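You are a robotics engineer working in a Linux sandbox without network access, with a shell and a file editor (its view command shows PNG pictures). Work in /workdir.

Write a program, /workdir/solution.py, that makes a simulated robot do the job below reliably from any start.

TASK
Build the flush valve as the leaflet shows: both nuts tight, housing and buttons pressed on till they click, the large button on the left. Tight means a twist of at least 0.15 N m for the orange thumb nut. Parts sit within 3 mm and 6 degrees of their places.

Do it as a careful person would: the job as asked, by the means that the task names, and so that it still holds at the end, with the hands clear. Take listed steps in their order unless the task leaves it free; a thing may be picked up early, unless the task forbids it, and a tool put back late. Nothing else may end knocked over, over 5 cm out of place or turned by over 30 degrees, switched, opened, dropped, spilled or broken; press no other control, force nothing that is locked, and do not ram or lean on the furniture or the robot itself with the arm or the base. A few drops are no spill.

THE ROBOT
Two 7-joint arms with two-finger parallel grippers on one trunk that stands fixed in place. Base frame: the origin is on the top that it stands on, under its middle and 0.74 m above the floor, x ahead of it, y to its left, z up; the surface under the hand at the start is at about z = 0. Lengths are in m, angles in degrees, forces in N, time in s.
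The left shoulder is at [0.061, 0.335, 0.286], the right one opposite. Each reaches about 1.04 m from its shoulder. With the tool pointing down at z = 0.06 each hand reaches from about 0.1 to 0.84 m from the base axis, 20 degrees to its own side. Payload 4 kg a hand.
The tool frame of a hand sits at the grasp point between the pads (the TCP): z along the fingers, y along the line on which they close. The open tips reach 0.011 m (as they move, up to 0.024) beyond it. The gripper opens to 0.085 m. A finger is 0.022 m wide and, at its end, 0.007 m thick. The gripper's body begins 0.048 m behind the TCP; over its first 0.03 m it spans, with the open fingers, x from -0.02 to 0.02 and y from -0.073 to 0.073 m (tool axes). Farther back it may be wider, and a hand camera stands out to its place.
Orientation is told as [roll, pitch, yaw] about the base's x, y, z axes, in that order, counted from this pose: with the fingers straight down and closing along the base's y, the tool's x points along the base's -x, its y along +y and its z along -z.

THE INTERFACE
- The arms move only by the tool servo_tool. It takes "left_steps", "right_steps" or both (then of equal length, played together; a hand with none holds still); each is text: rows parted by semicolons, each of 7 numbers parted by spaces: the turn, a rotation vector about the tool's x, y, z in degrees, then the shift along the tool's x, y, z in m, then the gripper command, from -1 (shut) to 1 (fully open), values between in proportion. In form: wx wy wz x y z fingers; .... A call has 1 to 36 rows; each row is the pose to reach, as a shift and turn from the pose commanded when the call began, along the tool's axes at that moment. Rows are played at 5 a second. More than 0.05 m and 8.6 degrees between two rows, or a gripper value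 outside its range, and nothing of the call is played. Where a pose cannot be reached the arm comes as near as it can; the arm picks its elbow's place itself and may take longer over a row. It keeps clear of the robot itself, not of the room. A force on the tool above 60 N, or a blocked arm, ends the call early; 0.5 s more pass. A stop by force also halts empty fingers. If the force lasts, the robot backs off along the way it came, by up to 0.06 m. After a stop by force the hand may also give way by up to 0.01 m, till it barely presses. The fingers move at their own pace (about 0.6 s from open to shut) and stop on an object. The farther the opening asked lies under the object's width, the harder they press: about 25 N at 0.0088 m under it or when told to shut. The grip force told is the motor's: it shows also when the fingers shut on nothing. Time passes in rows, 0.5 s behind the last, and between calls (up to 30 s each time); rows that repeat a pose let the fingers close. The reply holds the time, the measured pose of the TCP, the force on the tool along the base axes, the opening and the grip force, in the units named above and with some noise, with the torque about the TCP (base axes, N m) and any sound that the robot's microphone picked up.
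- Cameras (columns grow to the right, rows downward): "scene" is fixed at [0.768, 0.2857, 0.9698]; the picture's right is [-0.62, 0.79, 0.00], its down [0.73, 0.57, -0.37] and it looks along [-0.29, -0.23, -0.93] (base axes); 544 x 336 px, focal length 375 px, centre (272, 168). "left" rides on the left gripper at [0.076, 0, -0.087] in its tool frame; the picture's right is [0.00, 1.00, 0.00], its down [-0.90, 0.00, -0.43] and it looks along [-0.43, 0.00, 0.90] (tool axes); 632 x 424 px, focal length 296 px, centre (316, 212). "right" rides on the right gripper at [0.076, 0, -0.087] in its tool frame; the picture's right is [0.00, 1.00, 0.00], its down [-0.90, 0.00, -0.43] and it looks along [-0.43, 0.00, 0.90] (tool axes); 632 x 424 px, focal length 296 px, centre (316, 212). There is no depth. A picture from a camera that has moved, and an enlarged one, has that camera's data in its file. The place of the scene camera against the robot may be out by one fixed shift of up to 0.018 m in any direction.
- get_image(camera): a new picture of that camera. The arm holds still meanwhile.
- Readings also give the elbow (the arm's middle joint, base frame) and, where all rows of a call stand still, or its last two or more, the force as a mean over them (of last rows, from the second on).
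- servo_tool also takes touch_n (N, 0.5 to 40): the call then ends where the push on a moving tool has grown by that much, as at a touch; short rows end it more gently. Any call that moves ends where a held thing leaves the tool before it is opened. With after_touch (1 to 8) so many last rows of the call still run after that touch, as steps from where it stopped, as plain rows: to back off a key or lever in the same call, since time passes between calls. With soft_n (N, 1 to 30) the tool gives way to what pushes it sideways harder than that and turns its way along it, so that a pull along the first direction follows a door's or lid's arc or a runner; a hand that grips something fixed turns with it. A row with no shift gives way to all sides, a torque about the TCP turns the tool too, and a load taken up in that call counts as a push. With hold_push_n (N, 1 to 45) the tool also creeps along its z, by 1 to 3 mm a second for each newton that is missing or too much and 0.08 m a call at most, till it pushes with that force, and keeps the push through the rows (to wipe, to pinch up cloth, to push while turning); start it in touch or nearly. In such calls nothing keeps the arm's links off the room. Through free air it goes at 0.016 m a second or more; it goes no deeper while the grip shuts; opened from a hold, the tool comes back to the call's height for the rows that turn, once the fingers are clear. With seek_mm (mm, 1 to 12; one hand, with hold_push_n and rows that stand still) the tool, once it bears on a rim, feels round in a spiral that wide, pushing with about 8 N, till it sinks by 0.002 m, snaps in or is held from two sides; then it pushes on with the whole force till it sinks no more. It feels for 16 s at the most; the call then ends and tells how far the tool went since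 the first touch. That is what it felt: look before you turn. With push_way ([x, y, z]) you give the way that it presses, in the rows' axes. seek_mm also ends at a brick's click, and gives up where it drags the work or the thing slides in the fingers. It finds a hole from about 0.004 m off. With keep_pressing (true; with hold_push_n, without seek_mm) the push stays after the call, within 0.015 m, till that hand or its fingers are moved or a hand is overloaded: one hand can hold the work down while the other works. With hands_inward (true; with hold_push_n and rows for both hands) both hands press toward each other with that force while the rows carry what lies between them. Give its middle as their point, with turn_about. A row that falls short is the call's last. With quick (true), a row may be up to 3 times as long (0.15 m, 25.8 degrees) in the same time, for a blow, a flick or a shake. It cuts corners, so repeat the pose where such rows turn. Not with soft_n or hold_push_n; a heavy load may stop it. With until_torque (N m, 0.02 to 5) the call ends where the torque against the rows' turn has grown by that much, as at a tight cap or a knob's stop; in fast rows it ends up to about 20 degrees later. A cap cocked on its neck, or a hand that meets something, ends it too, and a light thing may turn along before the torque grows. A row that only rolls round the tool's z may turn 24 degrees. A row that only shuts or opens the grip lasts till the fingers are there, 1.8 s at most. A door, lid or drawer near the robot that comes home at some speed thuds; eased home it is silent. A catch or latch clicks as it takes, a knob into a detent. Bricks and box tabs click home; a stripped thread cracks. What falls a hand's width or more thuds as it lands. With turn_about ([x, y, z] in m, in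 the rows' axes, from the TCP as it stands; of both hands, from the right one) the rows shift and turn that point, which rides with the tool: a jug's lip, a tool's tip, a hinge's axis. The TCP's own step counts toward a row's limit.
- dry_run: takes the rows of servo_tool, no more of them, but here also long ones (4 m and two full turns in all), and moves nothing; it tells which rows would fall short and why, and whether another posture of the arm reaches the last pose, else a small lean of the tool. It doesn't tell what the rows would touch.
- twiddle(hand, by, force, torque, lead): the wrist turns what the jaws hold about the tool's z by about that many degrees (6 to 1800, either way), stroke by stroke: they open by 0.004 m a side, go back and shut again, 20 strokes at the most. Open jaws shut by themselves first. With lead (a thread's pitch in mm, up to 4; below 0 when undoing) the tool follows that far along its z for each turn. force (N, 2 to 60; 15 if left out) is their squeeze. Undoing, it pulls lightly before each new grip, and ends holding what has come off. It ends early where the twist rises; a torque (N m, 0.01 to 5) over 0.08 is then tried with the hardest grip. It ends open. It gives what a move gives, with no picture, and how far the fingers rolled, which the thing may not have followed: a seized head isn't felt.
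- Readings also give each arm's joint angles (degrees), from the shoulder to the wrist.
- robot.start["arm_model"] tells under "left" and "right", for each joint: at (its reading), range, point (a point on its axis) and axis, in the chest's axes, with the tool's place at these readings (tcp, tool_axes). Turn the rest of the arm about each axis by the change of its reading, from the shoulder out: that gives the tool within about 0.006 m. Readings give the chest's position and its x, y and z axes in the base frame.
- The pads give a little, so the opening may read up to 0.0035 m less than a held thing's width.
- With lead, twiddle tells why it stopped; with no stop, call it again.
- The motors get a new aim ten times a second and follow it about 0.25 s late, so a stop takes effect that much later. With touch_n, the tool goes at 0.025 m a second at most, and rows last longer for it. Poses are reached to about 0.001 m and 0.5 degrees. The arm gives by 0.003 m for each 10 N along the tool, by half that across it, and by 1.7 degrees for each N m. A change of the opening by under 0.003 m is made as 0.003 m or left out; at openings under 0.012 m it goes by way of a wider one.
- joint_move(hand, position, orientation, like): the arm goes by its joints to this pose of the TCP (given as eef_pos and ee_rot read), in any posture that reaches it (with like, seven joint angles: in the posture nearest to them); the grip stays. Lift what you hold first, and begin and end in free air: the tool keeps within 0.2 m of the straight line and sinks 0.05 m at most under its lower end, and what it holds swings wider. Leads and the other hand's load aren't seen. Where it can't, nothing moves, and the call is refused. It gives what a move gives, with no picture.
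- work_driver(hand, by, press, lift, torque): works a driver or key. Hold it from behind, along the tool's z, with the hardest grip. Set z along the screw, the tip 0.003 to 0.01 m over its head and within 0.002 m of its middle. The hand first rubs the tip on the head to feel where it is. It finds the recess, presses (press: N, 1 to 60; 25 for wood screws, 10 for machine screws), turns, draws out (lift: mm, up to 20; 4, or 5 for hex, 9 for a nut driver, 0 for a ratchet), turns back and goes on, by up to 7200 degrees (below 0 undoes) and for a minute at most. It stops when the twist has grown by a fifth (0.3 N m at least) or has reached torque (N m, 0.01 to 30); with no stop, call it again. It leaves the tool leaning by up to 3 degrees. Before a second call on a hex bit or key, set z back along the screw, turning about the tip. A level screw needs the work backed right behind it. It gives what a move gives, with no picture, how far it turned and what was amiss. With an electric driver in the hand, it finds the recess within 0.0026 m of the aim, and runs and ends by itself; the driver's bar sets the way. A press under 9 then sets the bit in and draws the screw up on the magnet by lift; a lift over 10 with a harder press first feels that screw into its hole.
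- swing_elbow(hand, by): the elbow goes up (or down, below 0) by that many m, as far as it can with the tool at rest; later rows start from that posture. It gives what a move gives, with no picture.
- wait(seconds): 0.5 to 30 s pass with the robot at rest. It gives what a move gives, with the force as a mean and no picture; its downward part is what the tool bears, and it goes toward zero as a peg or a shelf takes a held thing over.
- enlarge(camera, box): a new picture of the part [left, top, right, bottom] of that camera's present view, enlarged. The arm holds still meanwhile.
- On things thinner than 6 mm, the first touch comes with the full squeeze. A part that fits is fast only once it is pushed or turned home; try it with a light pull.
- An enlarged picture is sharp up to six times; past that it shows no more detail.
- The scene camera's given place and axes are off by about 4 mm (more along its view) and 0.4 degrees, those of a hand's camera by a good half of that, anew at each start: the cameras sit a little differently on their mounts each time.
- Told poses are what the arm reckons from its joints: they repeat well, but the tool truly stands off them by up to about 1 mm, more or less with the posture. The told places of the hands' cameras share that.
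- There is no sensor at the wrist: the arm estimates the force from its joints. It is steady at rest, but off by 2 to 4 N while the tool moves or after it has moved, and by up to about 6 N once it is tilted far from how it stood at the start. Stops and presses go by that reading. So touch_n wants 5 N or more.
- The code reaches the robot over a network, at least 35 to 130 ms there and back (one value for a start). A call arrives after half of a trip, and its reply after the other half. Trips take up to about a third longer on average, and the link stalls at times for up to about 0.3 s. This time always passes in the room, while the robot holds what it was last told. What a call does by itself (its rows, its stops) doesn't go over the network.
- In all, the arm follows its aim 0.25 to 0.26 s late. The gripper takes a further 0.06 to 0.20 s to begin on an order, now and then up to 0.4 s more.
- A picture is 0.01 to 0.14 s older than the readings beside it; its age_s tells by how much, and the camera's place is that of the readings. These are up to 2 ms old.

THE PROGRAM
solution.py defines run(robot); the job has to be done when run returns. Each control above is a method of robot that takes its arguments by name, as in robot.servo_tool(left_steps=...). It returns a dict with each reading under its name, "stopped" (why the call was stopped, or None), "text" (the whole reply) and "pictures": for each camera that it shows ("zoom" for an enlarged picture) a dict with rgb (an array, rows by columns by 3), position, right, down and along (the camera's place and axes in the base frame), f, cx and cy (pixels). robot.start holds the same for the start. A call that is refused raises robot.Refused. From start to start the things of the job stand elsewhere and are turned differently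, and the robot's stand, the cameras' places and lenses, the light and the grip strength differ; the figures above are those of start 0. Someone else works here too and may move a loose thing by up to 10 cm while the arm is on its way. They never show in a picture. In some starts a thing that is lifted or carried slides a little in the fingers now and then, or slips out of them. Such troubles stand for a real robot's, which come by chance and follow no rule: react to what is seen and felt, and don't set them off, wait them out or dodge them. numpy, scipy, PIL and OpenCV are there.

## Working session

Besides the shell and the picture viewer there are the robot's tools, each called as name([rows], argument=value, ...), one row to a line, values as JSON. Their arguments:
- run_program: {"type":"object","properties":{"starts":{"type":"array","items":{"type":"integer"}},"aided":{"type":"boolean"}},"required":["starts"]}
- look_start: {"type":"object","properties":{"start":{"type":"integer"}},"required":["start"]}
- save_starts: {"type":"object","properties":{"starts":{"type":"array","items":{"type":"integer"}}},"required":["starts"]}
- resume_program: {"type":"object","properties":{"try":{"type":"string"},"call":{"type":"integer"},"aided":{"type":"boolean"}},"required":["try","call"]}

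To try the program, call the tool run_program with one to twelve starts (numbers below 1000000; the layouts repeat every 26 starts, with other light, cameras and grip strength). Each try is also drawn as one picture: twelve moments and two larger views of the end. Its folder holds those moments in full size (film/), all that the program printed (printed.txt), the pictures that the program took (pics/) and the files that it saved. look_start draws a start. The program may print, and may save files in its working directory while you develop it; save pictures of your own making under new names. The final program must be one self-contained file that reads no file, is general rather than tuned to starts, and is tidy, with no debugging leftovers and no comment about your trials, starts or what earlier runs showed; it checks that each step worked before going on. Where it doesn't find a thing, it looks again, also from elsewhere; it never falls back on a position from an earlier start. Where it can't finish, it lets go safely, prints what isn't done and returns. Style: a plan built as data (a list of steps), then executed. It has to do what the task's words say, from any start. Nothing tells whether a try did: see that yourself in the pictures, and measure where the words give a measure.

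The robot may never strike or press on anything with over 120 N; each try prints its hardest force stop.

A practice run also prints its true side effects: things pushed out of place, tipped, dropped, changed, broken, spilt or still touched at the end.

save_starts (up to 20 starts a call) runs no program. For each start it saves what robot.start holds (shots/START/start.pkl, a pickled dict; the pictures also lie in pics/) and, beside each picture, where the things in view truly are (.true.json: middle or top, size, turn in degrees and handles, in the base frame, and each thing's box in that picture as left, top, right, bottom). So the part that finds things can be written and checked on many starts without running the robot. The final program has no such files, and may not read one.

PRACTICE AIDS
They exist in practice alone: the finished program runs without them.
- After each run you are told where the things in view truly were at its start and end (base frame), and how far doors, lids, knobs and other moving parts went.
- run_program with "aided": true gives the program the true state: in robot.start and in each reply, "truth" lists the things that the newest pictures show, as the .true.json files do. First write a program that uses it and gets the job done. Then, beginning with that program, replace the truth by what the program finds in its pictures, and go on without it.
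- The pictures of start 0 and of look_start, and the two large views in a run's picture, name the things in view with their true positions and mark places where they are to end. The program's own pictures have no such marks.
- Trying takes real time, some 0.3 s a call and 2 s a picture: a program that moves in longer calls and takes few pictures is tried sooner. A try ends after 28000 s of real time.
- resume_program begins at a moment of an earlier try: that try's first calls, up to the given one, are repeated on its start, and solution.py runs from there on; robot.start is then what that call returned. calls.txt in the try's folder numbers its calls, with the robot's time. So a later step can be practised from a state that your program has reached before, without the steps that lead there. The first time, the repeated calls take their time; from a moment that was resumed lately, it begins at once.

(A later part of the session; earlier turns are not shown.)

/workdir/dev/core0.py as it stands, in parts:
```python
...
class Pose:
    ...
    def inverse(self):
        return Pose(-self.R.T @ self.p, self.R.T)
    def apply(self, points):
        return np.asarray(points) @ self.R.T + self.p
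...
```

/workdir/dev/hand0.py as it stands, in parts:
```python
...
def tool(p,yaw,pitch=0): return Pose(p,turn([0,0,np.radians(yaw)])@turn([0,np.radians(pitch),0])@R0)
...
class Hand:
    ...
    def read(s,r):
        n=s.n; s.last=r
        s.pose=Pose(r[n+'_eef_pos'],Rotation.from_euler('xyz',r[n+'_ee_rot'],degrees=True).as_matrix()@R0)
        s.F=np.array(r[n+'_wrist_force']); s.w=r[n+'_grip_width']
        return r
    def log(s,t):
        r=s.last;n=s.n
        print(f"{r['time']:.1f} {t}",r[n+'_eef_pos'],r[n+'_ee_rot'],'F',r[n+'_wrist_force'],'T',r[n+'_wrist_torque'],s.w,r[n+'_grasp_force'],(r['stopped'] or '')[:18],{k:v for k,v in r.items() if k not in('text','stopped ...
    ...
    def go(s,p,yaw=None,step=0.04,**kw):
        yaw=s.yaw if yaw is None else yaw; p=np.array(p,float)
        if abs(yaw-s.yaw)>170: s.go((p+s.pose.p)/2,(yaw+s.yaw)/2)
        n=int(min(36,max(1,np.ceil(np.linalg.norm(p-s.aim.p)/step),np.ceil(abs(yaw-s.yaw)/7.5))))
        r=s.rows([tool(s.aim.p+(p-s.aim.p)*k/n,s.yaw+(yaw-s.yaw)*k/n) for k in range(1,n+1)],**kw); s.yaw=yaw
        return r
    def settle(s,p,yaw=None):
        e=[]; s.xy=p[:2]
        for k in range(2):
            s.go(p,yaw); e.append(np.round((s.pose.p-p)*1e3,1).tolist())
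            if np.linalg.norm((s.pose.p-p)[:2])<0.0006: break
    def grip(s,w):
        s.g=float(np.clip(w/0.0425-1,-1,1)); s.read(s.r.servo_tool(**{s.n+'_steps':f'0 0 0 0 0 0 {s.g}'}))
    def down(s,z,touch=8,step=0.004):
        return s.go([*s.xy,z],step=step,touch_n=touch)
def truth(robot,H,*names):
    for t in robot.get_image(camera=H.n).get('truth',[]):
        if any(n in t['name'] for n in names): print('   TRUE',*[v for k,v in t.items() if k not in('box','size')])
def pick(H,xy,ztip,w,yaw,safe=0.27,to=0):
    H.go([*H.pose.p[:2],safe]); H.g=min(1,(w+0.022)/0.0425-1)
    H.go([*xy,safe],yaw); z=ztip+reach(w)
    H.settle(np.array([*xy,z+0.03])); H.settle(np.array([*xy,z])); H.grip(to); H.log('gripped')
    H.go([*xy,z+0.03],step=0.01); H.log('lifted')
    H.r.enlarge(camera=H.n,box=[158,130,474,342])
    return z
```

run_program(starts=[1], aided=true)

```text
start 1: the program ran to its end; ended at 178 s after 143 calls; force stops 0; side effects: none; picture: runs/012_start1/film.png
truly, at the start (base frame, m): red valve seal middle [0.545, -0.18, 0.022], turned 90.0 degrees; grey overflow tube middle [0.375, -0.18, 0.085], turned 90.0 degrees; large blue float middle [0.46, -0.18, 0.025], turned 90.0 degrees; small green float middle [0.55, 0.105, 0.022], turned 90.0 degrees; yellow guide bridge middle [0.505, -0.297, 0.022], turned 180.0 degrees; black top bridge middle [0.505, 0.24, 0.03], turned 180.0 degrees; white spacer sleeve middle [0.375, -0.26, 0.04], turned 90.0 degrees; white spacer sleeve middle [0.375, -0.325, 0.04], turned 90.0 degrees; orange thumb nut middle [0.475, 0.1, 0.018], turned 90.0 degrees; orange thumb nut middle [0.475, 0.162, 0.018], turned 90.0 degrees; white button housing middle [0.38, 0.115, 0.024], turned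 90.0 degrees; large chrome button middle [0.375, 0.193, 0.021], turned 90.0 degrees; small chrome button middle [0.375, 0.251, 0.021], turned 90.0 degrees; valve seat middle [0.46, -0.035, 0.099], turned 90.0 degrees; flush valve kit board middle [0.46, -0.035, 0.012], turned 90.0 degrees; valve leaflet middle [0.178, 0.03, 0.133], turned 86.0 degrees
truly, at the end (base frame, m): red valve seal middle [0.462, -0.033, 0.058], turned 136.0 degrees; grey overflow tube middle [0.468, -0.028, 0.117], turned 45.0 degrees; large blue float middle [0.351, -0.121, 0.036], turned -67.0 degrees; small green float middle [0.383, -0.108, 0.031], turned -11.0 degrees; yellow guide bridge middle [0.405, 0.022, 0.092], turned 179.0 degrees; black top bridge middle [0.456, -0.037, 0.2], turned 91.0 degrees; white spacer sleeve middle [0.46, 0.021, 0.14], turned 90.0 degrees; white spacer sleeve middle [0.46, -0.092, 0.128], turned 90.0 degrees; orange thumb nut middle [0.475, 0.1, 0.018], turned 90.0 degrees; orange thumb nut middle [0.475, 0.162, 0.018], turned 90.0 degrees; white button housing middle [0.38, 0.115, 0.024], turned 90.0 degrees; large chrome button middle [0.375, 0.193, 0.021], turned 90.0 degrees; small chrome button middle [0.375, 0.251, 0.021], turned 90.0 degrees; valve seat middle [0.46, -0.035, 0.099], turned 90.0 degrees; flush valve kit board middle [0.46, -0.035, 0.012], turned 90.0 degrees; valve leaflet middle [0.178, 0.03, 0.133], turned 86.0 degrees
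] 0.0179 29.5 stopped in row 24  {}
109.5 open [0.4603, 0.0203, 0.1681] [0.0, 0.1, 90.0] F [-0.2, -0.4, -0.6] T [-0.1, -0.1, 0.01] 0.0258 0.1  {}
   TRUE white spacer sleeve [0.46, 0.021, 0.14] 90.0 1 [0.11, 0.17]
   TRUE white spacer sleeve [0.375, -0.325, 0.04] 90.0 0 [0.01, 0.07]
   TRUE valve seat [0.46, -0.035, 0.099] 90.0 0 [0.01, 0.188]
120.5 gripped [0.3747, -0.3248, 0.0718] [0.0, 0.2, 90.0] F [-1.1, 0.1, -0.9] T [-0.06, -0.32, 0.09] 0.0179 29.8  {}
121.8 lifted [0.3748, -0.3253, 0.1022] [0.0, 0.2, 90.0] F [-0.6, 0.7, -1.9] T [-0.18, -0.18, -0.06] 0.0179 30.2  {}
   TRUE white spacer sleeve [0.46, 0.021, 0.14] 90.0 1 [0.109, 0.17]
   TRUE white spacer sleeve [0.46, -0.09, 0.225] 90.0 0 [0.195, 0.256]
130.1 down [0.4599, -0.09, 0.2357] [-0.1, 0.0, 89.9] F [-1.3, -0.1, -0.7] T [0.0, -0.28, 0.12] 0.0179 29.5 stopped in row 8 ( {}
131.1 open [0.4599, -0.09, 0.2358] [-0.1, 0.0, 89.9] F [-1.2, 0.1, -0.6] T [0.01, -0.3, 0.13] 0.0258 0.0  {}
   TRUE white spacer sleeve [0.46, 0.021, 0.14] 90.0 1 [0.109, 0.17]
   TRUE white spacer sleeve [0.46, -0.092, 0.128] 90.0 0 [0.098, 0.158]
   TRUE valve seat [0.46, -0.035, 0.099] 90.0 0 [0.01, 0.188]
145.9 gripped [0.5499, 0.105, 0.0458] [0.0, -0.1, -179.9] F [-1.7, 0.2, 1.0] T [-0.02, -0.2, 0.2] 0.0441 29.5  {}
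147.0 lifted [0.549, 0.1046, 0.0755] [0.0, -0.1, -179.9] F [0.8, -0.9, 1.3] T [0.1, 0.04, -0.04] 0.0441 30.0  {}
   TRUE small green float [0.46, -0.035, 0.206] 0.0 0 [0.194, 0.218]
153.8 down [0.4598, -0.0355, 0.2275] [-0.3, 0.0, 90.1] F [-1.2, -2.3, 2.9] T [0.49, -0.35, 0.06] 0.0441 30.0 stopped in row 4 ( {}
154.7 open [0.4597, -0.0355, 0.2274] [-0.3, 0.0, 90.1] F [-1.5, -2.3, 2.0] T [0.48, -0.33, 0.06] 0.0521 0.0  {}
   TRUE small green float [0.383, -0.108, 0.031] -11.0 32 [0.005, 0.058]
   TRUE valve seat [0.46, -0.035, 0.099] 90.0 0 [0.01, 0.188]
165.8 gripped [0.5058, 0.2396, 0.0388] [-0.2, -0.1, 179.8] F [-0.1, 0.4, 2.9] T [0.03, -0.04, 0.04] 0.0441 29.9  {}
166.9 lifted [0.5052, 0.2399, 0.0691] [-0.1, 0.0, 179.8] F [0.0, -0.1, 0.7] T [0.07, -0.18, 0.07] 0.0441 29.8  {}
   TRUE black top bridge [0.461, -0.035, 0.206] 90.0 0 [0.194, 0.219]
174.6 down [0.461, -0.0357, 0.213] [0.0, -0.2, 90.0] F [0.1, -1.4, 2.8] T [0.3, -0.09, 0.05] 0.0441 30.3 stopped in row 4 ( {}
175.7 open [0.4606, -0.0348, 0.213] [0.0, -0.2, 90.0] F [-0.7, -1.6, 1.6] T [0.3, -0.24, 0.0] 0.0521 0.0  {}
   TRUE black top bridge [0.456, -0.037, 0.2] 91.0 19 [0.172, 0.228]
   TRUE valve seat [0.46, -0.035, 0.099] 90.0 0 [0.01, 0.188]
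```

```bash
cd /workdir; cut -c1-200 runs/012_start1/printed.txt | sed "s/'//g; s/, /,/g" | head -60
```

```text
19.4 gripped [0.545,-0.1807,0.039] [0.0,-0.1,90.2] F [-0.3,-0.5,-0.4] T [-0.03,-0.09,0.04] 0.0475 0.8  {}
20.6 lifted [0.5444,-0.1797,0.0687] [0.0,-0.1,90.2] F [-1.0,0.0,-1.0] T [0.0,-0.18,-0.04] 0.0479 1.2  {}
   TRUE red valve seal [0.462,-0.032,0.058] 135.0 10 [0.049,0.067]
27.1 down [0.4604,-0.0344,0.0787] [-0.3,0.2,134.8] F [-1.8,-0.4,0.6] T [-0.08,-0.21,-0.01] 0.0471 0.1 stopped in row 4 ( {}
28.0 open [0.4597,-0.0344,0.0779] [0.1,-0.1,134.8] F [-0.4,-0.3,-1.8] T [0.0,-0.16,0.04] 0.06 0.0  {}
   TRUE red valve seal [0.463,-0.032,0.058] 136.0 10 [0.05,0.066]
   TRUE valve seat [0.46,-0.035,0.099] 90.0 0 [0.01,0.188]
36.9 gripped [0.375,-0.1803,0.1485] [0.2,0.0,-180.0] F [-0.1,-0.3,0.0] T [-0.06,-0.11,0.06] 0.0289 29.6  {}
38.2 lifted [0.375,-0.1802,0.1794] [0.2,0.1,-180.0] F [0.6,0.5,-1.4] T [-0.12,-0.05,-0.04] 0.0289 29.7  {}
   TRUE grey overflow tube [0.46,-0.035,0.135] 45.0 0 [0.06,0.209]
45.1 down [0.4602,-0.0349,0.1835] [0.2,0.0,135.1] F [0.1,-0.4,0.2] T [-0.02,-0.09,-0.06] 0.0289 29.9 stopped in row 7 ( {}
46.1 open [0.4601,-0.035,0.1834] [0.2,0.0,135.1] F [0.2,-0.3,-0.5] T [0.01,-0.12,-0.03] 0.0369 0.0  {}
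   TRUE grey overflow tube [0.467,-0.027,0.117] 45.0 9 [0.04,0.195]
   TRUE valve seat [0.46,-0.035,0.099] 90.0 0 [0.01,0.188]
55.2 gripped [0.4599,-0.1798,0.0462] [0.1,0.0,135.1] F [-0.6,0.0,-1.4] T [-0.03,-0.21,-0.08] 0.0521 29.8  {}
56.6 lifted [0.4599,-0.1796,0.0759] [0.1,0.0,135.1] F [-0.4,-0.5,-2.4] T [0.11,-0.07,-0.04] 0.0521 29.2  {}
   TRUE large blue float [0.461,-0.035,0.209] 90.0 0 [0.194,0.224]
62.7 down [0.4608,-0.034,0.2283] [-0.5,0.0,134.9] F [-0.8,0.1,0.8] T [-0.02,-0.22,0.09] 0.0521 29.6 stopped in row 3 ( {}
63.7 open [0.4597,-0.0354,0.2283] [-0.5,0.0,134.9] F [-1.2,0.3,-1.0] T [-0.01,-0.14,0.03] 0.0623 0.0  {}
   TRUE large blue float [0.357,-0.121,0.037] -66.0 90 [0.007,0.067]
   TRUE valve seat [0.46,-0.035,0.099] 90.0 0 [0.01,0.188]
73.7 gripped [0.505,-0.2974,0.0388] [-0.1,0.0,179.7] F [-0.4,-0.5,0.2] T [-0.08,-0.21,-0.01] 0.0441 29.5  {}
75.1 lifted [0.5053,-0.2971,0.0688] [-0.1,0.0,179.7] F [-1.3,0.5,-2.9] T [-0.19,-0.31,-0.08] 0.0441 29.6  {}
   TRUE yellow guide bridge [0.46,-0.035,0.197] -90.0 0 [0.193,0.201]
82.1 down [0.4605,-0.0346,0.2127] [0.2,0.1,-90.0] F [-0.9,-0.9,0.0] T [0.15,-0.3,0.01] 0.0441 29.6 stopped in row 4 ( {}
83.1 open [0.4598,-0.0348,0.212] [0.2,0.1,-90.0] F [-1.2,-0.9,-1.6] T [0.15,-0.37,0.02] 0.0521 0.0  {}
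   TRUE yellow guide bridge [0.458,-0.037,0.192] -88.0 18 [0.168,0.215]
   TRUE valve seat [0.46,-0.035,0.099] 90.0 0 [0.01,0.188]
96.4 gripped [0.3748,-0.2597,0.0725] [0.0,0.1,90.0] F [-0.2,-0.3,0.4] T [0.03,-0.19,0.11] 0.0179 29.8  {}
97.6 lifted [0.3743,-0.2602,0.1029] [0.0,0.1,90.0] F [-0.8,-0.2,-2.2] T [-0.01,-0.22,0.04] 0.0179 29.8  {}
   TRUE white spacer sleeve [0.46,0.02,0.223] 90.0 0 [0.193,0.253]
   TRUE white spacer sleeve [0.375,-0.325,0.04] 90.0 0 [0.01,0.07]
108.1 down [0.4604,0.0207,0.1683] [0.0,0.1,90.0] F [-1.1,-0.2,0.4] T [-0.18,-0.18,0.05] 0.0179 29.5 stopped in row 24  {}
109.5 open [0.4603,0.0203,0.1681] [0.0,0.1,90.0] F [-0.2,-0.4,-0.6] T [-0.1,-0.1,0.01] 0.0258 0.1  {}
   TRUE white spacer sleeve [0.46,0.021,0.14] 90.0 1 [0.11,0.17]
   TRUE white spacer sleeve [0.375,-0.325,0.04] 90.0 0 [0.01,0.07]
   TRUE valve seat [0.46,-0.035,0.099] 90.0 0 [0.01,0.188]
120.5 gripped [0.3747,-0.3248,0.0718] [0.0,0.2,90.0] F [-1.1,0.1,-0.9] T [-0.06,-0.32,0.09] 0.0179 29.8  {}
121.8 lifted [0.3748,-0.3253,0.1022] [0.0,0.2,90.0] F [-0.6,0.7,-1.9] T [-0.18,-0.18,-0.06] 0.0179 30.2  {}
   TRUE white spacer sleeve [0.46,0.021,0.14] 90.0 1 [0.109,0.17]
   TRUE white spacer sleeve [0.46,-0.09,0.225] 90.0 0 [0.195,0.256]
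130.1 down [0.4599,-0.09,0.2357] [-0.1,0.0,89.9] F [-1.3,-0.1,-0.7] T [0.0,-0.28,0.12] 0.0179 29.5 stopped in row 8 ( {}
131.1 open [0.4599,-0.09,0.2358] [-0.1,0.0,89.9] F [-1.2,0.1,-0.6] T [0.01,-0.3,0.13] 0.0258 0.0  {}
   TRUE white spacer sleeve [0.46,0.021,0.14] 90.0 1 [0.109,0.17]
   TRUE white spacer sleeve [0.46,-0.092,0.128] 90.0 0 [0.098,0.158]
   TRUE valve seat [0.46,-0.035,0.099] 90.0 0 [0.01,0.188]
145.9 gripped [0.5499,0.105,0.0458] [0.0,-0.1,-179.9] F [-1.7,0.2,1.0] T [-0.02,-0.2,0.2] 0.0441 29.5  {}
147.0 lifted [0.549,0.1046,0.0755] [0.0,-0.1,-179.9] F [0.8,-0.9,1.3] T [0.1,0.04,-0.04] 0.0441 30.0  {}
   TRUE small green float [0.46,-0.035,0.206] 0.0 0 [0.194,0.218]
153.8 down [0.4598,-0.0355,0.2275] [-0.3,0.0,90.1] F [-1.2,-2.3,2.9] T [0.49,-0.35,0.06] 0.0441 30.0 stopped in row 4 ( {}
154.7 open [0.4597,-0.0355,0.2274] [-0.3,0.0,90.1] F [-1.5,-2.3,2.0] T [0.48,-0.33,0.06] 0.0521 0.0  {}
   TRUE small green float [0.383,-0.108,0.031] -11.0 32 [0.005,0.058]
   TRUE valve seat [0.46,-0.035,0.099] 90.0 0 [0.01,0.188]
165.8 gripped [0.5058,0.2396,0.0388] [-0.2,-0.1,179.8] F [-0.1,0.4,2.9] T [0.03,-0.04,0.04] 0.0441 29.9  {}
166.9 lifted [0.5052,0.2399,0.0691] [-0.1,0.0,179.8] F [0.0,-0.1,0.7] T [0.07,-0.18,0.07] 0.0441 29.8  {}
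   TRUE black top bridge [0.461,-0.035,0.206] 90.0 0 [0.194,0.219]
174.6 down [0.461,-0.0357,0.213] [0.0,-0.2,90.0] F [0.1,-1.4,2.8] T [0.3,-0.09,0.05] 0.0441 30.3 stopped in row 4 ( {}
175.7 open [0.4606,-0.0348,0.213] [0.0,-0.2,90.0] F [-0.7,-1.6,1.6] T [0.3,-0.24,0.0] 0.0521 0.0  {}
   TRUE black top bridge [0.456,-0.037,0.2] 91.0 19 [0.172,0.228]
   TRUE valve seat [0.46,-0.035,0.099] 90.0 0 [0.01,0.188]
```

```bash
cd /workdir; python3 - <<'E'
s=open('/workdir/dev/hand0.py').read()
s=s.replace("""def truth(robot,H,*names):
    for t in robot.get_image(camera=H.n).get('truth',[]):
        if any(n in t['name'] for n in names): print('   TRUE',*[v for k,v in t.items() if k not in('box','size')])""","""def truth(robot,H,*names):
    o=[]
    for t in robot.get_image(camera=H.n).get('truth',[]):
        if any(n in t['name'] for n in names): print('   TRUE',*[v for k,v in t.items() if k not in('box','size')]); o.append(t)
    return o""")
s=s.replace("w+0.022","w+(0.022 if w>0.015 else 0.009)")
open('/workdir/dev/hand0.py','w').write(s)
E
cat > dev/t1.py <<'E'
def put(robot,H,xy,yaw,zentry,zend,w,name,safe,touch=8,zok=None,op=0.008):
    H.go([*H.pose.p[:2],safe]); H.go([*xy,safe],yaw); H.settle(np.array([*xy,zentry+0.004])); truth(robot,H,name)
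    for k in range(3):
        H.down(zend,touch); H.log('down')
        if H.pose.p[2]<(zok or zend+0.002): break
        touch+=4
    else: raise SystemExit
    H.grip(w+op); H.log('open')
    H.go([*xy,H.pose.p[2]+0.02],step=0.01); H.go([*xy,max(0.25,H.pose.p[2]+0.02)]); truth(robot,H,name,'seat')
def run(robot):
    L=Hand(robot,'left');R=Hand(robot,'right'); y=-0.035; S=(0.46,y)
    L.go([0.45,0.40,0.33],180)
    def side(yaw): return tool([0,0,0],yaw).R[:2,1]*0.0195
    yaw=228; st=tool(S+(0,),yaw).inverse().apply([[0.46,y+.055,0],[0.46,y-.055,0]]); sg=np.sign(st[st[:,0].argmax(),1]); print(st,sg)
    z=pick(R,(0.545,y-.145)+sg*side(180),0.020,0.013,180); off=z-0.018
    put(robot,R,S+sg*side(yaw),yaw,0.056+off,0.0525+off,0.013,'seal',0.25,op=0.006)
    z=pick(R,(0.375,y-.145),0.125,0.029,180); off=z-0.010
    put(robot,R,S,135,0.056+off,0.030+off,0.029,'tube',0.36,zok=0.042+off)
    z=pick(R,(0.46,y-.145),0.026,0.054,135); off=z-0.010
    put(robot,R,S,135,0.19+off,0.148,0.054,'blue',0.27)
    z=pick(R,(0.505,y-.262),0.0165,0.044,180); off=z-0.018
    put(robot,R,S,270,0.19+off,0.148,0.044,'yellow',0.26)
    for sy,dy in ((-.225,0.055),(-.29,-0.055)):
        z=pick(R,(0.375,y+sy),0.048,0.018,90); off=z-0.010
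        put(robot,R,(0.46,y+dy),90,0.19+off,0.10+off,0.018,'sleeve',0.30,zok=0.108+off)
    R.go([0.45,-0.40,0.33],180)
    z=pick(L,(0.55,y+.14),0.024,0.044,180); off=z-0.010
    put(robot,L,S,90,0.19+off,0.146,0.044,'green',0.27)
    z=pick(L,(0.505,y+.275),0.0165,0.044,180); off=z-0.018
    put(robot,L,S,90,0.19+off,0.16+off,0.044,'black',0.26,zok=0.168+off)
E
cat dev/core0.py dev/hand0.py dev/t1.py > solution.py
```

```text
(no output)
```

run_program(starts=[1], aided=true)

```text
start 1: the program ran to its end; ended at 195 s after 147 calls; force stops 0; side effects: none; picture: runs/013_start1/film.png
truly, at the start (base frame, m): red valve seal middle [0.545, -0.18, 0.022], turned 90.0 degrees; grey overflow tube middle [0.375, -0.18, 0.085], turned 90.0 degrees; large blue float middle [0.46, -0.18, 0.025], turned 90.0 degrees; small green float middle [0.55, 0.105, 0.022], turned 90.0 degrees; yellow guide bridge middle [0.505, -0.297, 0.022], turned 180.0 degrees; black top bridge middle [0.505, 0.24, 0.03], turned 180.0 degrees; white spacer sleeve middle [0.375, -0.26, 0.04], turned 90.0 degrees; white spacer sleeve middle [0.375, -0.325, 0.04], turned 90.0 degrees; orange thumb nut middle [0.475, 0.1, 0.018], turned 90.0 degrees; orange thumb nut middle [0.475, 0.162, 0.018], turned 90.0 degrees; white button housing middle [0.38, 0.115, 0.024], turned 90.0 degrees; large chrome button middle [0.375, 0.193, 0.021], turned 90.0 degrees; small chrome button middle [0.375, 0.251, 0.021], turned 90.0 degrees; valve seat middle [0.46, -0.035, 0.099], turned 90.0 degrees; flush valve kit board middle [0.46, -0.035, 0.012], turned 90.0 degrees; valve leaflet middle [0.178, 0.03, 0.133], turned 86.0 degrees
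truly, at the end (base frame, m): red valve seal middle [0.46, -0.035, 0.054], turned 137.0 degrees; grey overflow tube middle [0.46, -0.034, 0.114], turned 45.0 degrees; large blue float middle [0.46, -0.035, 0.076], turned 90.0 degrees; small green float middle [0.46, -0.034, 0.118], turned 0.0 degrees; yellow guide bridge middle [0.46, -0.034, 0.102], turned -90.0 degrees; black top bridge middle [0.46, -0.035, 0.178], turned 90.0 degrees; white spacer sleeve middle [0.46, -0.091, 0.136], turned 90.0 degrees; orange thumb nut middle [0.475, 0.1, 0.018], turned 90.0 degrees; orange thumb nut middle [0.475, 0.162, 0.018], turned 90.0 degrees; white button housing middle [0.38, 0.115, 0.024], turned 90.0 degrees; large chrome button middle [0.375, 0.193, 0.021], turned 90.0 degrees; small chrome button middle [0.375, 0.251, 0.021], turned 90.0 degrees; valve seat middle [0.46, -0.035, 0.099], turned 90.0 degrees; flush valve kit board middle [0.46, -0.035, 0.012], turned 90.0 degrees; valve leaflet middle [0.178, 0.03, 0.133], turned 86.0 degrees; teal work t-shirt middle [0.239, -0.494, 0.046], its own corners (two of the hem, then the upper outer ends) [[0.196, -0.592, 0.002], [0.214, -0.56, 0.001], [0.279, -0.59, 0.031], [0.264, -0.59, 0.004]], the middle of its top edge [0.261, -0.435, 0.079], 12% lying open
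 0.8]
left_elbow: [0.141, 0.404, 0.6922
   TRUE white spacer sleeve [0.46, 0.021, 0.136] 89.0 0 [0.106, 0.166]
   TRUE white spacer sleeve [0.375, -0.325, 0.04] 90.0 0 [0.01, 0.07]
   TRUE valve seat [0.46, -0.035, 0.099] 90.0 0 [0.01, 0.188]
127.8 gripped [0.3746, -0.3246, 0.0719] [-0.1, -0.1, 89.8] F [-0.8, 0.6, -0.2] T [-0.21, -0.3, 0.12] 0.0179 29.7  {}
129.1 lifted [0.3752, -0.3255, 0.1028] [-0.1, -0.1, 89.8] F [-0.7, -0.2, -2.5] T [0.05, -0.26, 0.0] 0.0179 29.8  {}
   TRUE white spacer sleeve [0.46, 0.021, 0.136] 89.0 0 [0.106, 0.166]
   TRUE white spacer sleeve [0.46, -0.09, 0.225] 90.0 1 [0.194, 0.255]
135.4 down [0.4606, -0.0896, 0.2492] [0.0, 0.0, 90.1] F [-1.0, 0.0, -1.3] T [-0.02, -0.28, -0.01] 0.0179 29.6 stopped in row 5 ( {}
140.7 down [0.4603, -0.0903, 0.168] [0.0, 0.0, 90.1] F [-1.3, -0.7, 1.4] T [-0.05, -0.25, 0.13] 0.0179 29.6 stopped in row 22  {}
142.1 open [0.4603, -0.0903, 0.1679] [0.0, 0.0, 90.1] F [-1.1, -0.6, 0.9] T [-0.06, -0.25, 0.13] 0.0258 0.0  {}
   TRUE white spacer sleeve [0.46, 0.021, 0.136] 89.0 0 [0.106, 0.166]
   TRUE white spacer sleeve [0.46, -0.091, 0.136] 90.0 0 [0.106, 0.166]
   TRUE valve seat [0.46, -0.035, 0.099] 90.0 0 [0.01, 0.188]
156.8 gripped [0.5495, 0.1046, 0.0463] [0.1, 0.1, 179.9] F [-1.2, -2.8, 3.3] T [0.42, -0.22, 0.04] 0.0441 29.7  {}
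158.0 lifted [0.5494, 0.105, 0.0766] [0.0, 0.1, 179.9] F [1.9, -1.1, 1.5] T [0.19, 0.09, 0.04] 0.0441 29.6  {}
   TRUE small green float [0.46, -0.035, 0.206] 0.0 0 [0.194, 0.218]
169.4 down [0.4597, -0.0344, 0.1452] [0.1, 0.0, 89.9] F [0.2, 0.2, 3.2] T [0.09, -0.01, 0.12] 0.0441 30.2  {}
170.4 open [0.4597, -0.0344, 0.1453] [0.1, 0.0, 89.9] F [0.0, 0.2, 3.7] T [0.09, -0.02, 0.11] 0.0521 0.0  {}
   TRUE small green float [0.46, -0.034, 0.118] 0.0 0 [0.106, 0.13]
   TRUE valve seat [0.46, -0.035, 0.099] 90.0 0 [0.01, 0.188]
181.5 gripped [0.5046, 0.2398, 0.0388] [-0.2, 0.0, 179.9] F [0.5, 0.1, 2.7] T [-0.01, 0.05, 0.07] 0.0441 29.1  {}
182.9 lifted [0.5047, 0.2398, 0.0686] [-0.2, 0.0, 179.9] F [0.5, -0.2, 1.1] T [0.01, 0.09, 0.06] 0.0441 29.4  {}
   TRUE black top bridge [0.46, -0.035, 0.206] 90.0 0 [0.194, 0.219]
192.0 down [0.46, -0.0346, 0.1869] [-0.2, 0.1, 89.8] F [1.4, -0.4, 2.6] T [0.27, 0.16, 0.03] 0.0441 29.7 stopped in row 9 ( {}
192.9 open [0.46, -0.0346, 0.1868] [-0.2, 0.1, 90.3] F [0.8, 0.2, 2.9] T [0.1, 0.11, 0.07] 0.0521 0.1  {}
   TRUE black top bridge [0.46, -0.035, 0.178] 90.0 0 [0.166, 0.19]
   TRUE valve seat [0.46, -0.035, 0.099] 90.0 0 [0.01, 0.188]
```

```bash
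cd /workdir; cut -c1-200 runs/013_start1/printed.txt | sed "s/'//g; s/, /,/g" | grep -v -e lifted -e open -e 'seat' | head -40
```

```text
[[ 0.04087297 -0.03680218  0.        ]
 [-0.04087297  0.03680218  0.        ]] -1.0
15.9 gripped [0.5452,-0.1603,0.0447] [0.3,0.0,-179.8] F [-1.3,-1.0,0.2] T [-0.01,-0.33,-0.04] 0.0125 30.0  {}
   TRUE red valve seal [0.46,-0.035,0.063] 138.0 0 [0.059,0.067]
23.6 down [0.446,-0.0226,0.0804] [0.0,0.1,-132.2] F [-2.1,-1.2,1.8] T [-0.03,-0.46,0.13] 0.0125 29.9  {}
   TRUE red valve seal [0.46,-0.035,0.054] 137.0 0 [0.05,0.057]
33.8 gripped [0.3756,-0.1802,0.1488] [0.2,-0.1,-179.9] F [-0.1,-1.0,-0.2] T [0.12,-0.27,0.17] 0.0289 30.2  {}
   TRUE grey overflow tube [0.461,-0.035,0.135] 45.0 0 [0.06,0.21]
43.4 down [0.4603,-0.0351,0.1778] [0.0,0.3,134.9] F [-0.5,-0.5,0.4] T [-0.16,-0.12,0.06] 0.0289 29.6 stopped in row 8 ( {}
   TRUE grey overflow tube [0.46,-0.034,0.114] 45.0 0 [0.039,0.188]
53.6 gripped [0.4602,-0.1793,0.0468] [0.1,0.0,135.0] F [-1.7,-0.3,-1.3] T [-0.07,-0.37,-0.03] 0.0521 29.3  {}
   TRUE large blue float [0.461,-0.036,0.209] 90.0 0 [0.194,0.224]
60.9 down [0.4596,-0.0347,0.2191] [-0.2,-0.1,135.0] F [-0.3,-0.7,-0.2] T [0.08,-0.11,0.16] 0.0521 29.8 stopped in row 5 ( {}
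65.0 down [0.4601,-0.0349,0.1487] [-0.2,-0.1,135.0] F [-0.6,0.2,-1.6] T [-0.06,-0.15,0.1] 0.0521 30.1  {}
   TRUE large blue float [0.46,-0.035,0.076] 90.0 0 [0.061,0.091]
76.2 gripped [0.5043,-0.2969,0.0393] [0.1,0.0,-180.0] F [-0.6,0.3,-1.1] T [-0.09,-0.18,0.05] 0.0441 29.4  {}
   TRUE yellow guide bridge [0.46,-0.035,0.197] -90.0 0 [0.193,0.201]
87.2 down [0.4603,-0.035,0.1481] [-0.2,0.1,-90.0] F [-1.0,1.4,0.9] T [-0.16,-0.34,0.02] 0.0441 29.6  {}
   TRUE yellow guide bridge [0.46,-0.034,0.102] -90.0 0 [0.098,0.106]
101.0 gripped [0.3746,-0.26,0.0731] [0.0,0.1,90.3] F [0.4,0.2,-1.3] T [-0.04,-0.03,0.09] 0.0179 29.8  {}
   TRUE white spacer sleeve [0.46,0.02,0.224] 89.0 0 [0.194,0.254]
   TRUE white spacer sleeve [0.375,-0.325,0.04] 90.0 0 [0.01,0.07]
109.1 down [0.4604,0.0201,0.2369] [0.0,0.0,89.8] F [-1.8,-0.2,-0.5] T [-0.17,-0.26,0.04] 0.0179 29.8 stopped in row 8 ( {}
110.4 down [0.4603,0.02,0.2365] [0.0,0.0,89.8] F [0.7,1.4,-2.3] T [-0.31,0.11,0.01] 0.0179 30.0 stopped in row 4 ( {}
STOP time: 114.7
left_eef_pos: [0.4506,0.3996,0.3305]
left_ee_rot: [0.3,-0.1,179.9]
left_wrist_force: [-1.2,-0.5,1.1]
left_wrist_torque: [-0.01,-0.22,0.08]
left_grip_width: 0.0851
left_grasp_force: 0.1
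left_joint angles: [-39.0,15.7,-37.7,87.4,9.4,80.4,0.8]
left_elbow: [0.141,0.404,0.6922
114.7 down [0.4605,0.0208,0.1689] [0.0,0.1,89.8] F [-2.7,-0.8,10.5] T [-0.31,-0.05,0.03] 0.0179 29.8  {}
STOP time: 117.8
left_eef_pos: [0.4506,0.3996,0.3304]
left_ee_rot: [0.3,-0.2,179.9]
left_wrist_force: [-1.4,-0.4,1.4]
left_wrist_torque: [-0.02,-0.25,0.08]
left_grip_width: 0.0851
```

```bash
cd /workdir; cat > dev/t2.py <<'E'
def run(robot):
    L=Hand(robot,'left'); y=-0.035; S=(0.46,y)
    z=pick(L,(0.475,y+.135),0.013,0.027,90+90); off=z-0.010; xy=(0.46,y+.055)
    L.go([*L.pose.p[:2],0.25]); L.go([*xy,0.25],180); L.settle(np.array([*xy,0.192+off])); truth(robot,L,'nut')
    L.down(0.170+off,6,0.002); L.log('down'); print(off); truth(robot,L,'nut')
    for k in range(4):
        r=L.read(robot.twiddle(hand='left',by=360,force=15,torque=0.2,lead=1.25)); L.log('tw'); print(r['text'].split('\n')[-1][:300], [l for l in r['text'].split('\n') if not l.startswith(('left_','right_','chest'))]); truth(robot,L,'nut')
E
cat dev/core0.py dev/hand0.py dev/t2.py > solution.py
```

```text
(no output)
```

resume_program(try="013_start1", call=147, aided=true)

```text
start 1: the program ran to its end; ended at 328 s after 23 calls; force stops 0; side effects: none; picture: runs/014_start1/film.png
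truly, at the start (base frame, m): red valve seal middle [0.545, -0.18, 0.022], turned 90.0 degrees; grey overflow tube middle [0.375, -0.18, 0.085], turned 90.0 degrees; large blue float middle [0.46, -0.18, 0.025], turned 90.0 degrees; small green float middle [0.55, 0.105, 0.022], turned 90.0 degrees; yellow guide bridge middle [0.505, -0.297, 0.022], turned 180.0 degrees; black top bridge middle [0.505, 0.24, 0.03], turned 180.0 degrees; white spacer sleeve middle [0.375, -0.26, 0.04], turned 90.0 degrees; white spacer sleeve middle [0.375, -0.325, 0.04], turned 90.0 degrees; orange thumb nut middle [0.475, 0.1, 0.018], turned 90.0 degrees; orange thumb nut middle [0.475, 0.162, 0.018], turned 90.0 degrees; white button housing middle [0.38, 0.115, 0.024], turned 90.0 degrees; large chrome button middle [0.375, 0.193, 0.021], turned 90.0 degrees; small chrome button middle [0.375, 0.251, 0.021], turned 90.0 degrees; valve seat middle [0.46, -0.035, 0.099], turned 90.0 degrees; flush valve kit board middle [0.46, -0.035, 0.012], turned 90.0 degrees; valve leaflet middle [0.178, 0.03, 0.133], turned 86.0 degrees
truly, at the end (base frame, m): red valve seal middle [0.46, -0.035, 0.054], turned 138.0 degrees; grey overflow tube middle [0.46, -0.034, 0.114], turned 45.0 degrees; large blue float middle [0.46, -0.035, 0.076], turned 90.0 degrees; small green float middle [0.46, -0.034, 0.118], turned 0.0 degrees; yellow guide bridge middle [0.46, -0.034, 0.102], turned -90.0 degrees; black top bridge middle [0.46, -0.035, 0.178], turned 90.0 degrees; white spacer sleeve middle [0.46, 0.021, 0.136], turned 89.0 degrees; white spacer sleeve middle [0.46, -0.091, 0.136], turned 90.0 degrees; orange thumb nut middle [0.46, 0.021, 0.185], turned 91.0 degrees; orange thumb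 nut middle [0.475, 0.162, 0.018], turned 90.0 degrees; white button housing middle [0.38, 0.115, 0.024], turned 90.0 degrees; large chrome button middle [0.375, 0.193, 0.021], turned 90.0 degrees; small chrome button middle [0.375, 0.251, 0.021], turned 90.0 degrees; valve seat middle [0.46, -0.035, 0.099], turned 90.0 degrees; flush valve kit board middle [0.46, -0.035, 0.012], turned 90.0 degrees; valve leaflet middle [0.178, 0.03, 0.133], turned 86.0 degrees
204.0 gripped [0.4747, 0.0999, 0.0373] [-0.1, -0.1, 179.8] F [1.7, -1.6, 2.3] T [0.23, 0.17, 0.08] 0.0274 29.8  {}
205.2 lifted [0.4751, 0.1006, 0.0673] [-0.1, -0.2, 179.8] F [0.0, -0.4, 0.8] T [0.16, -0.09, -0.08] 0.0274 29.7  {}
   TRUE orange thumb nut [0.46, 0.02, 0.201] 90.0 2 [0.193, 0.21]
   TRUE orange thumb nut [0.475, 0.162, 0.018] 90.0 0 [0.01, 0.026]
211.0 down [0.4595, 0.0209, 0.2091] [-0.3, 0.2, 179.8] F [1.6, -1.3, 2.6] T [0.37, 0.21, 0.12] 0.027 29.7 stopped in row 8 ( {}
0.027073072216382242
   TRUE orange thumb nut [0.46, 0.021, 0.19] 90.0 0 [0.182, 0.198]
   TRUE orange thumb nut [0.475, 0.162, 0.018] 90.0 0 [0.01, 0.026]
233.2 tw [0.4594, 0.0212, 0.2081] [-0.3, -0.1, 0.1] F [-0.3, -1.8, 1.8] T [0.3, -0.16, 0.04] 0.0407 0.0  {'fingers rolled': 360.0, 'strokes': 3}
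strokes: 3 ['time: 233.2', 'fingers rolled: 360.0', 'strokes: 3']
   TRUE orange thumb nut [0.46, 0.021, 0.189] 90.0 0 [0.181, 0.197]
   TRUE orange thumb nut [0.475, 0.162, 0.018] 90.0 0 [0.01, 0.026]
265.0 tw [0.4592, 0.0213, 0.2068] [-0.5, 0.1, 0.0] F [1.3, -0.9, 1.9] T [0.23, 0.13, 0.04] 0.0407 0.0  {'fingers rolled': 360.0, 'strokes': 3}
strokes: 3 ['time: 265.0', 'fingers rolled: 360.0', 'strokes: 3']
   TRUE orange thumb nut [0.46, 0.021, 0.187] 90.0 0 [0.179, 0.195]
   TRUE orange thumb nut [0.475, 0.162, 0.018] 90.0 0 [0.01, 0.026]
296.8 tw [0.4599, 0.0214, 0.2054] [-0.6, 0.5, 0.0] F [0.7, 0.1, 2.7] T [0.16, -0.05, -0.01] 0.0407 0.0  {'fingers rolled': 360.0, 'strokes': 3}
strokes: 3 ['time: 296.8', 'fingers rolled: 360.0', 'strokes: 3']
   TRUE orange thumb nut [0.46, 0.021, 0.186] 91.0 0 [0.178, 0.194]
   TRUE orange thumb nut [0.475, 0.162, 0.018] 90.0 0 [0.01, 0.026]
328.3 tw [0.4595, 0.0213, 0.2045] [-1.0, 0.5, -0.3] F [0.4, -2.4, 1.4] T [0.39, 0.07, 0.09] 0.0407 0.1  {'fingers rolled': 360.0, 'strokes': 3}
strokes: 3 ['time: 328.3', 'fingers rolled: 360.0', 'strokes: 3']
   TRUE orange thumb nut [0.46, 0.021, 0.185] 91.0 0 [0.177, 0.193]
   TRUE orange thumb nut [0.475, 0.162, 0.018] 90.0 0 [0.01, 0.026]
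```

```bash
cd /workdir; cat > dev/t2.py <<'E'
def extra(r): return [l for l in r['text'].split('\n') if not l.startswith(('left_','right_','chest'))]
def run(robot):
    L=Hand(robot,'left'); y=-0.035; S=(0.46,y)
    for ny,dy in ((.135,.055),(.197,-.055)):
        z=pick(L,(0.475,y+ny),0.014,0.027,180); off=z-0.010; xy=(0.46,y+dy)
        L.go([*L.pose.p[:2],0.25]); L.go([*xy,0.25],180); L.settle(np.array([*xy,0.192+off]))
        L.down(0.170+off,6,0.002); L.log('down')
        for by,tq in ((1800,0.25),(1800,0.25))+(((90,0.25),(90,0.35),(90,0.5)) if dy<0 else ()):
            r=L.read(robot.twiddle(hand='left',by=by,force=15,torque=tq,lead=1.25)); print(L.pose.p,r['left_ee_rot'],r['left_wrist_torque'],r['left_joint angles'][6],extra(r)); truth(robot,L,'nut','seat')
        L.aim=L.pose; L.g=L.w/0.0425-1; L.yaw=r['left_ee_rot'][2]%360
        j=r['left_joint angles'][6]; L.yaw+=360*round((140-j-L.yaw)/360); print('yaw',L.yaw)
        L.go([*xy,0.25])
E
cat dev/core0.py dev/hand0.py dev/t2.py > solution.py
```

```text
(no output)
```

resume_program(try="013_start1", call=147, aided=true)

```text
start 1: the program ran to its end; ended at 559 s after 43 calls; force stops 0; side effects: none; picture: runs/015_start1/film.png
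truly, at the start (base frame, m): red valve seal middle [0.545, -0.18, 0.022], turned 90.0 degrees; grey overflow tube middle [0.375, -0.18, 0.085], turned 90.0 degrees; large blue float middle [0.46, -0.18, 0.025], turned 90.0 degrees; small green float middle [0.55, 0.105, 0.022], turned 90.0 degrees; yellow guide bridge middle [0.505, -0.297, 0.022], turned 180.0 degrees; black top bridge middle [0.505, 0.24, 0.03], turned 180.0 degrees; white spacer sleeve middle [0.375, -0.26, 0.04], turned 90.0 degrees; white spacer sleeve middle [0.375, -0.325, 0.04], turned 90.0 degrees; orange thumb nut middle [0.475, 0.1, 0.018], turned 90.0 degrees; orange thumb nut middle [0.475, 0.162, 0.018], turned 90.0 degrees; white button housing middle [0.38, 0.115, 0.024], turned 90.0 degrees; large chrome button middle [0.375, 0.193, 0.021], turned 90.0 degrees; small chrome button middle [0.375, 0.251, 0.021], turned 90.0 degrees; valve seat middle [0.46, -0.035, 0.099], turned 90.0 degrees; flush valve kit board middle [0.46, -0.035, 0.012], turned 90.0 degrees; valve leaflet middle [0.178, 0.03, 0.133], turned 86.0 degrees
truly, at the end (base frame, m): red valve seal middle [0.46, -0.035, 0.054], turned 138.0 degrees; grey overflow tube middle [0.46, -0.034, 0.114], turned 45.0 degrees; large blue float middle [0.461, -0.035, 0.076], turned 90.0 degrees; small green float middle [0.46, -0.034, 0.118], turned 0.0 degrees; yellow guide bridge middle [0.461, -0.035, 0.102], turned -90.0 degrees; black top bridge middle [0.46, -0.035, 0.178], turned 90.0 degrees; white spacer sleeve middle [0.46, 0.021, 0.136], turned 90.0 degrees; white spacer sleeve middle [0.461, -0.091, 0.136], turned 91.0 degrees; orange thumb nut middle [0.46, 0.021, 0.184], turned 32.0 degrees; orange thumb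 nut middle [0.46, -0.091, 0.183], turned 130.0 degrees; white button housing middle [0.38, 0.115, 0.024], turned 90.0 degrees; large chrome button middle [0.375, 0.193, 0.021], turned 90.0 degrees; small chrome button middle [0.375, 0.251, 0.021], turned 90.0 degrees; valve seat middle [0.46, -0.035, 0.099], turned 90.0 degrees; flush valve kit board middle [0.46, -0.035, 0.012], turned 90.0 degrees; valve leaflet middle [0.178, 0.03, 0.133], turned 86.0 degrees
] -149.0 0 [0.179, 0.195]
   TRUE orange thumb nut [0.475, 0.162, 0.018] 90.0 0 [0.01, 0.026]
   TRUE valve seat [0.46, -0.035, 0.099] 90.0 0 [0.01, 0.188]
[0.4594 0.0225 0.2114] [-0.7, 0.2, -60.1] [0.16, 0.0, 0.1] 172.9 ['time: 346.0', 'fingers rolled: 900.0', 'strokes: 6']
   TRUE orange thumb nut [0.46, 0.021, 0.184] 32.0 0 [0.176, 0.192]
   TRUE orange thumb nut [0.475, 0.162, 0.018] 90.0 0 [0.01, 0.026]
   TRUE valve seat [0.46, -0.035, 0.099] 90.0 0 [0.01, 0.188]
yaw -60.10000000000002
360.4 gripped [0.4754, 0.1622, 0.038] [-0.2, 0.0, 180.0] F [-0.6, -0.1, 1.0] T [-0.01, -0.03, 0.05] 0.0274 30.0  {}
361.5 lifted [0.4745, 0.1624, 0.0681] [-0.2, 0.0, 180.0] F [0.5, -2.8, 0.0] T [0.48, 0.02, 0.14] 0.0274 29.5  {}
368.3 down [0.4601, -0.0905, 0.2096] [0.0, 0.0, 180.0] F [1.1, -1.8, 3.3] T [0.31, 0.06, 0.12] 0.027 28.9 stopped in row 9 ( {}
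[ 0.4598 -0.091   0.2068] [0.8, 0.2, -49.9] [0.18, 0.1, 0.08] 161.2 ['time: 431.5', 'fingers rolled: 950.0', 'strokes: 6']
   TRUE orange thumb nut [0.46, 0.021, 0.184] 32.0 0 [0.176, 0.192]
   TRUE orange thumb nut [0.46, -0.091, 0.187] -140.0 0 [0.179, 0.195]
   TRUE valve seat [0.46, -0.035, 0.099] 90.0 0 [0.01, 0.188]
[ 0.46   -0.0908  0.2029] [-0.1, 0.2, -50.0] [0.25, -0.28, 0.13] 161.9 ['time: 502.9', 'fingers rolled: 900.0', 'strokes: 6']
   TRUE orange thumb nut [0.46, 0.021, 0.184] 32.0 0 [0.176, 0.192]
   TRUE orange thumb nut [0.46, -0.091, 0.184] 40.0 0 [0.176, 0.192]
   TRUE valve seat [0.46, -0.035, 0.099] 90.0 0 [0.01, 0.188]
[ 0.4608 -0.0912  0.2026] [0.1, 0.2, -20.1] [-0.02, 0.13, 0.03] 135.1 ['time: 523.4', 'fingers rolled: 90.0', 'strokes: 2']
   TRUE orange thumb nut [0.46, 0.021, 0.184] 32.0 0 [0.176, 0.192]
   TRUE orange thumb nut [0.46, -0.091, 0.183] -50.0 0 [0.175, 0.191]
   TRUE valve seat [0.46, -0.035, 0.099] 90.0 0 [0.01, 0.188]
[ 0.4608 -0.091   0.2029] [0.2, 0.3, -49.9] [-0.11, 0.25, 0.03] 162.1 ['time: 537.3', 'fingers rolled: 90.0', 'strokes: 2']
   TRUE orange thumb nut [0.46, 0.021, 0.184] 32.0 0 [0.176, 0.192]
   TRUE orange thumb nut [0.46, -0.091, 0.183] -140.0 0 [0.175, 0.191]
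   TRUE valve seat [0.46, -0.035, 0.099] 90.0 0 [0.01, 0.188]
[ 0.4598 -0.0911  0.203 ] [0.5, 0.2, -20.1] [0.21, -0.14, 0.09] 135.1 ['time: 558.1', 'fingers rolled: 90.0', 'strokes: 2']
   TRUE orange thumb nut [0.46, 0.021, 0.184] 32.0 0 [0.176, 0.192]
   TRUE orange thumb nut [0.46, -0.091, 0.183] 130.0 0 [0.175, 0.191]
   TRUE valve seat [0.46, -0.035, 0.099] 90.0 0 [0.01, 0.188]
yaw -20.100000000000023
```

```bash
cd /workdir; cut -c1-400 runs/015_start1/printed.txt | sed "s/'//g; s/, /,/g" | grep -v -e lifted -e '0.018\]' | head -12
```

```text
204.6 gripped [0.4742,0.1004,0.0382] [0.0,-0.2,-180.0] F [0.3,0.2,3.1] T [-0.03,0.04,0.07] 0.027 29.8  {}
211.8 down [0.46,0.0196,0.2155] [0.0,-0.2,-180.0] F [-1.5,-0.6,2.9] T [0.18,-0.11,0.07] 0.027 30.5 stopped in row 5 ( {}
[0.4601 0.0213 0.2128] [-0.7,-0.5,-60.0] [0.22,0.19,0.02] 171.3 [time: 274.7,fingers rolled: 960.0,strokes: 6]
   TRUE orange thumb nut [0.46,0.021,0.187] -149.0 0 [0.179,0.195]
   TRUE valve seat [0.46,-0.035,0.099] 90.0 0 [0.01,0.188]
[0.4594 0.0225 0.2114] [-0.7,0.2,-60.1] [0.16,0.0,0.1] 172.9 [time: 346.0,fingers rolled: 900.0,strokes: 6]
   TRUE orange thumb nut [0.46,0.021,0.184] 32.0 0 [0.176,0.192]
   TRUE valve seat [0.46,-0.035,0.099] 90.0 0 [0.01,0.188]
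yaw -60.10000000000002
360.4 gripped [0.4754,0.1622,0.038] [-0.2,0.0,180.0] F [-0.6,-0.1,1.0] T [-0.01,-0.03,0.05] 0.0274 30.0  {}
368.3 down [0.4601,-0.0905,0.2096] [0.0,0.0,180.0] F [1.1,-1.8,3.3] T [0.31,0.06,0.12] 0.027 28.9 stopped in row 9 ( {}
[ 0.4598 -0.091   0.2068] [0.8,0.2,-49.9] [0.18,0.1,0.08] 161.2 [time: 431.5,fingers rolled: 950.0,strokes: 6]
```

```bash
cd /workdir; tail -2 runs/015_start1/calls.txt; cat > dev/t2.py <<'E'
def extra(r): return [l for l in r['text'].split('\n') if not l.startswith(('left_','right_','chest'))]
def run(robot):
    L=Hand(robot,'left'); y=-0.035; S=(0.46,y); L.yaw=-20.1
    for dy in (-.055,.055):
        xy=(0.46,y+dy); L.go([*xy,0.25],120); L.settle(np.array([*xy,0.2025]))
        for by,tq in ((720,0.25),)+(((90,0.25),(90,0.35)) if dy<0 else ()):
            r=L.read(robot.twiddle(hand='left',by=by,force=15,torque=tq,lead=1.25)); print(L.pose.p,r['left_ee_rot'],r['left_wrist_torque'],r['left_joint angles'][6],extra(r)); truth(robot,L,'nut','seat')
        L.aim=L.pose; L.g=L.w/0.0425-1; L.yaw=r['left_ee_rot'][2]%360
        j=r['left_joint angles'][6]; L.yaw+=360*round((140-j-L.yaw)/360); print('yaw',L.yaw)
        L.go([*xy,0.25])
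    L.go([0.42,0.15,0.25],180)
E
cat dev/core0.py dev/hand0.py dev/t2.py > solution.py
```

```text
189 558.1 s get_image
190 559.1 s servo_tool
```

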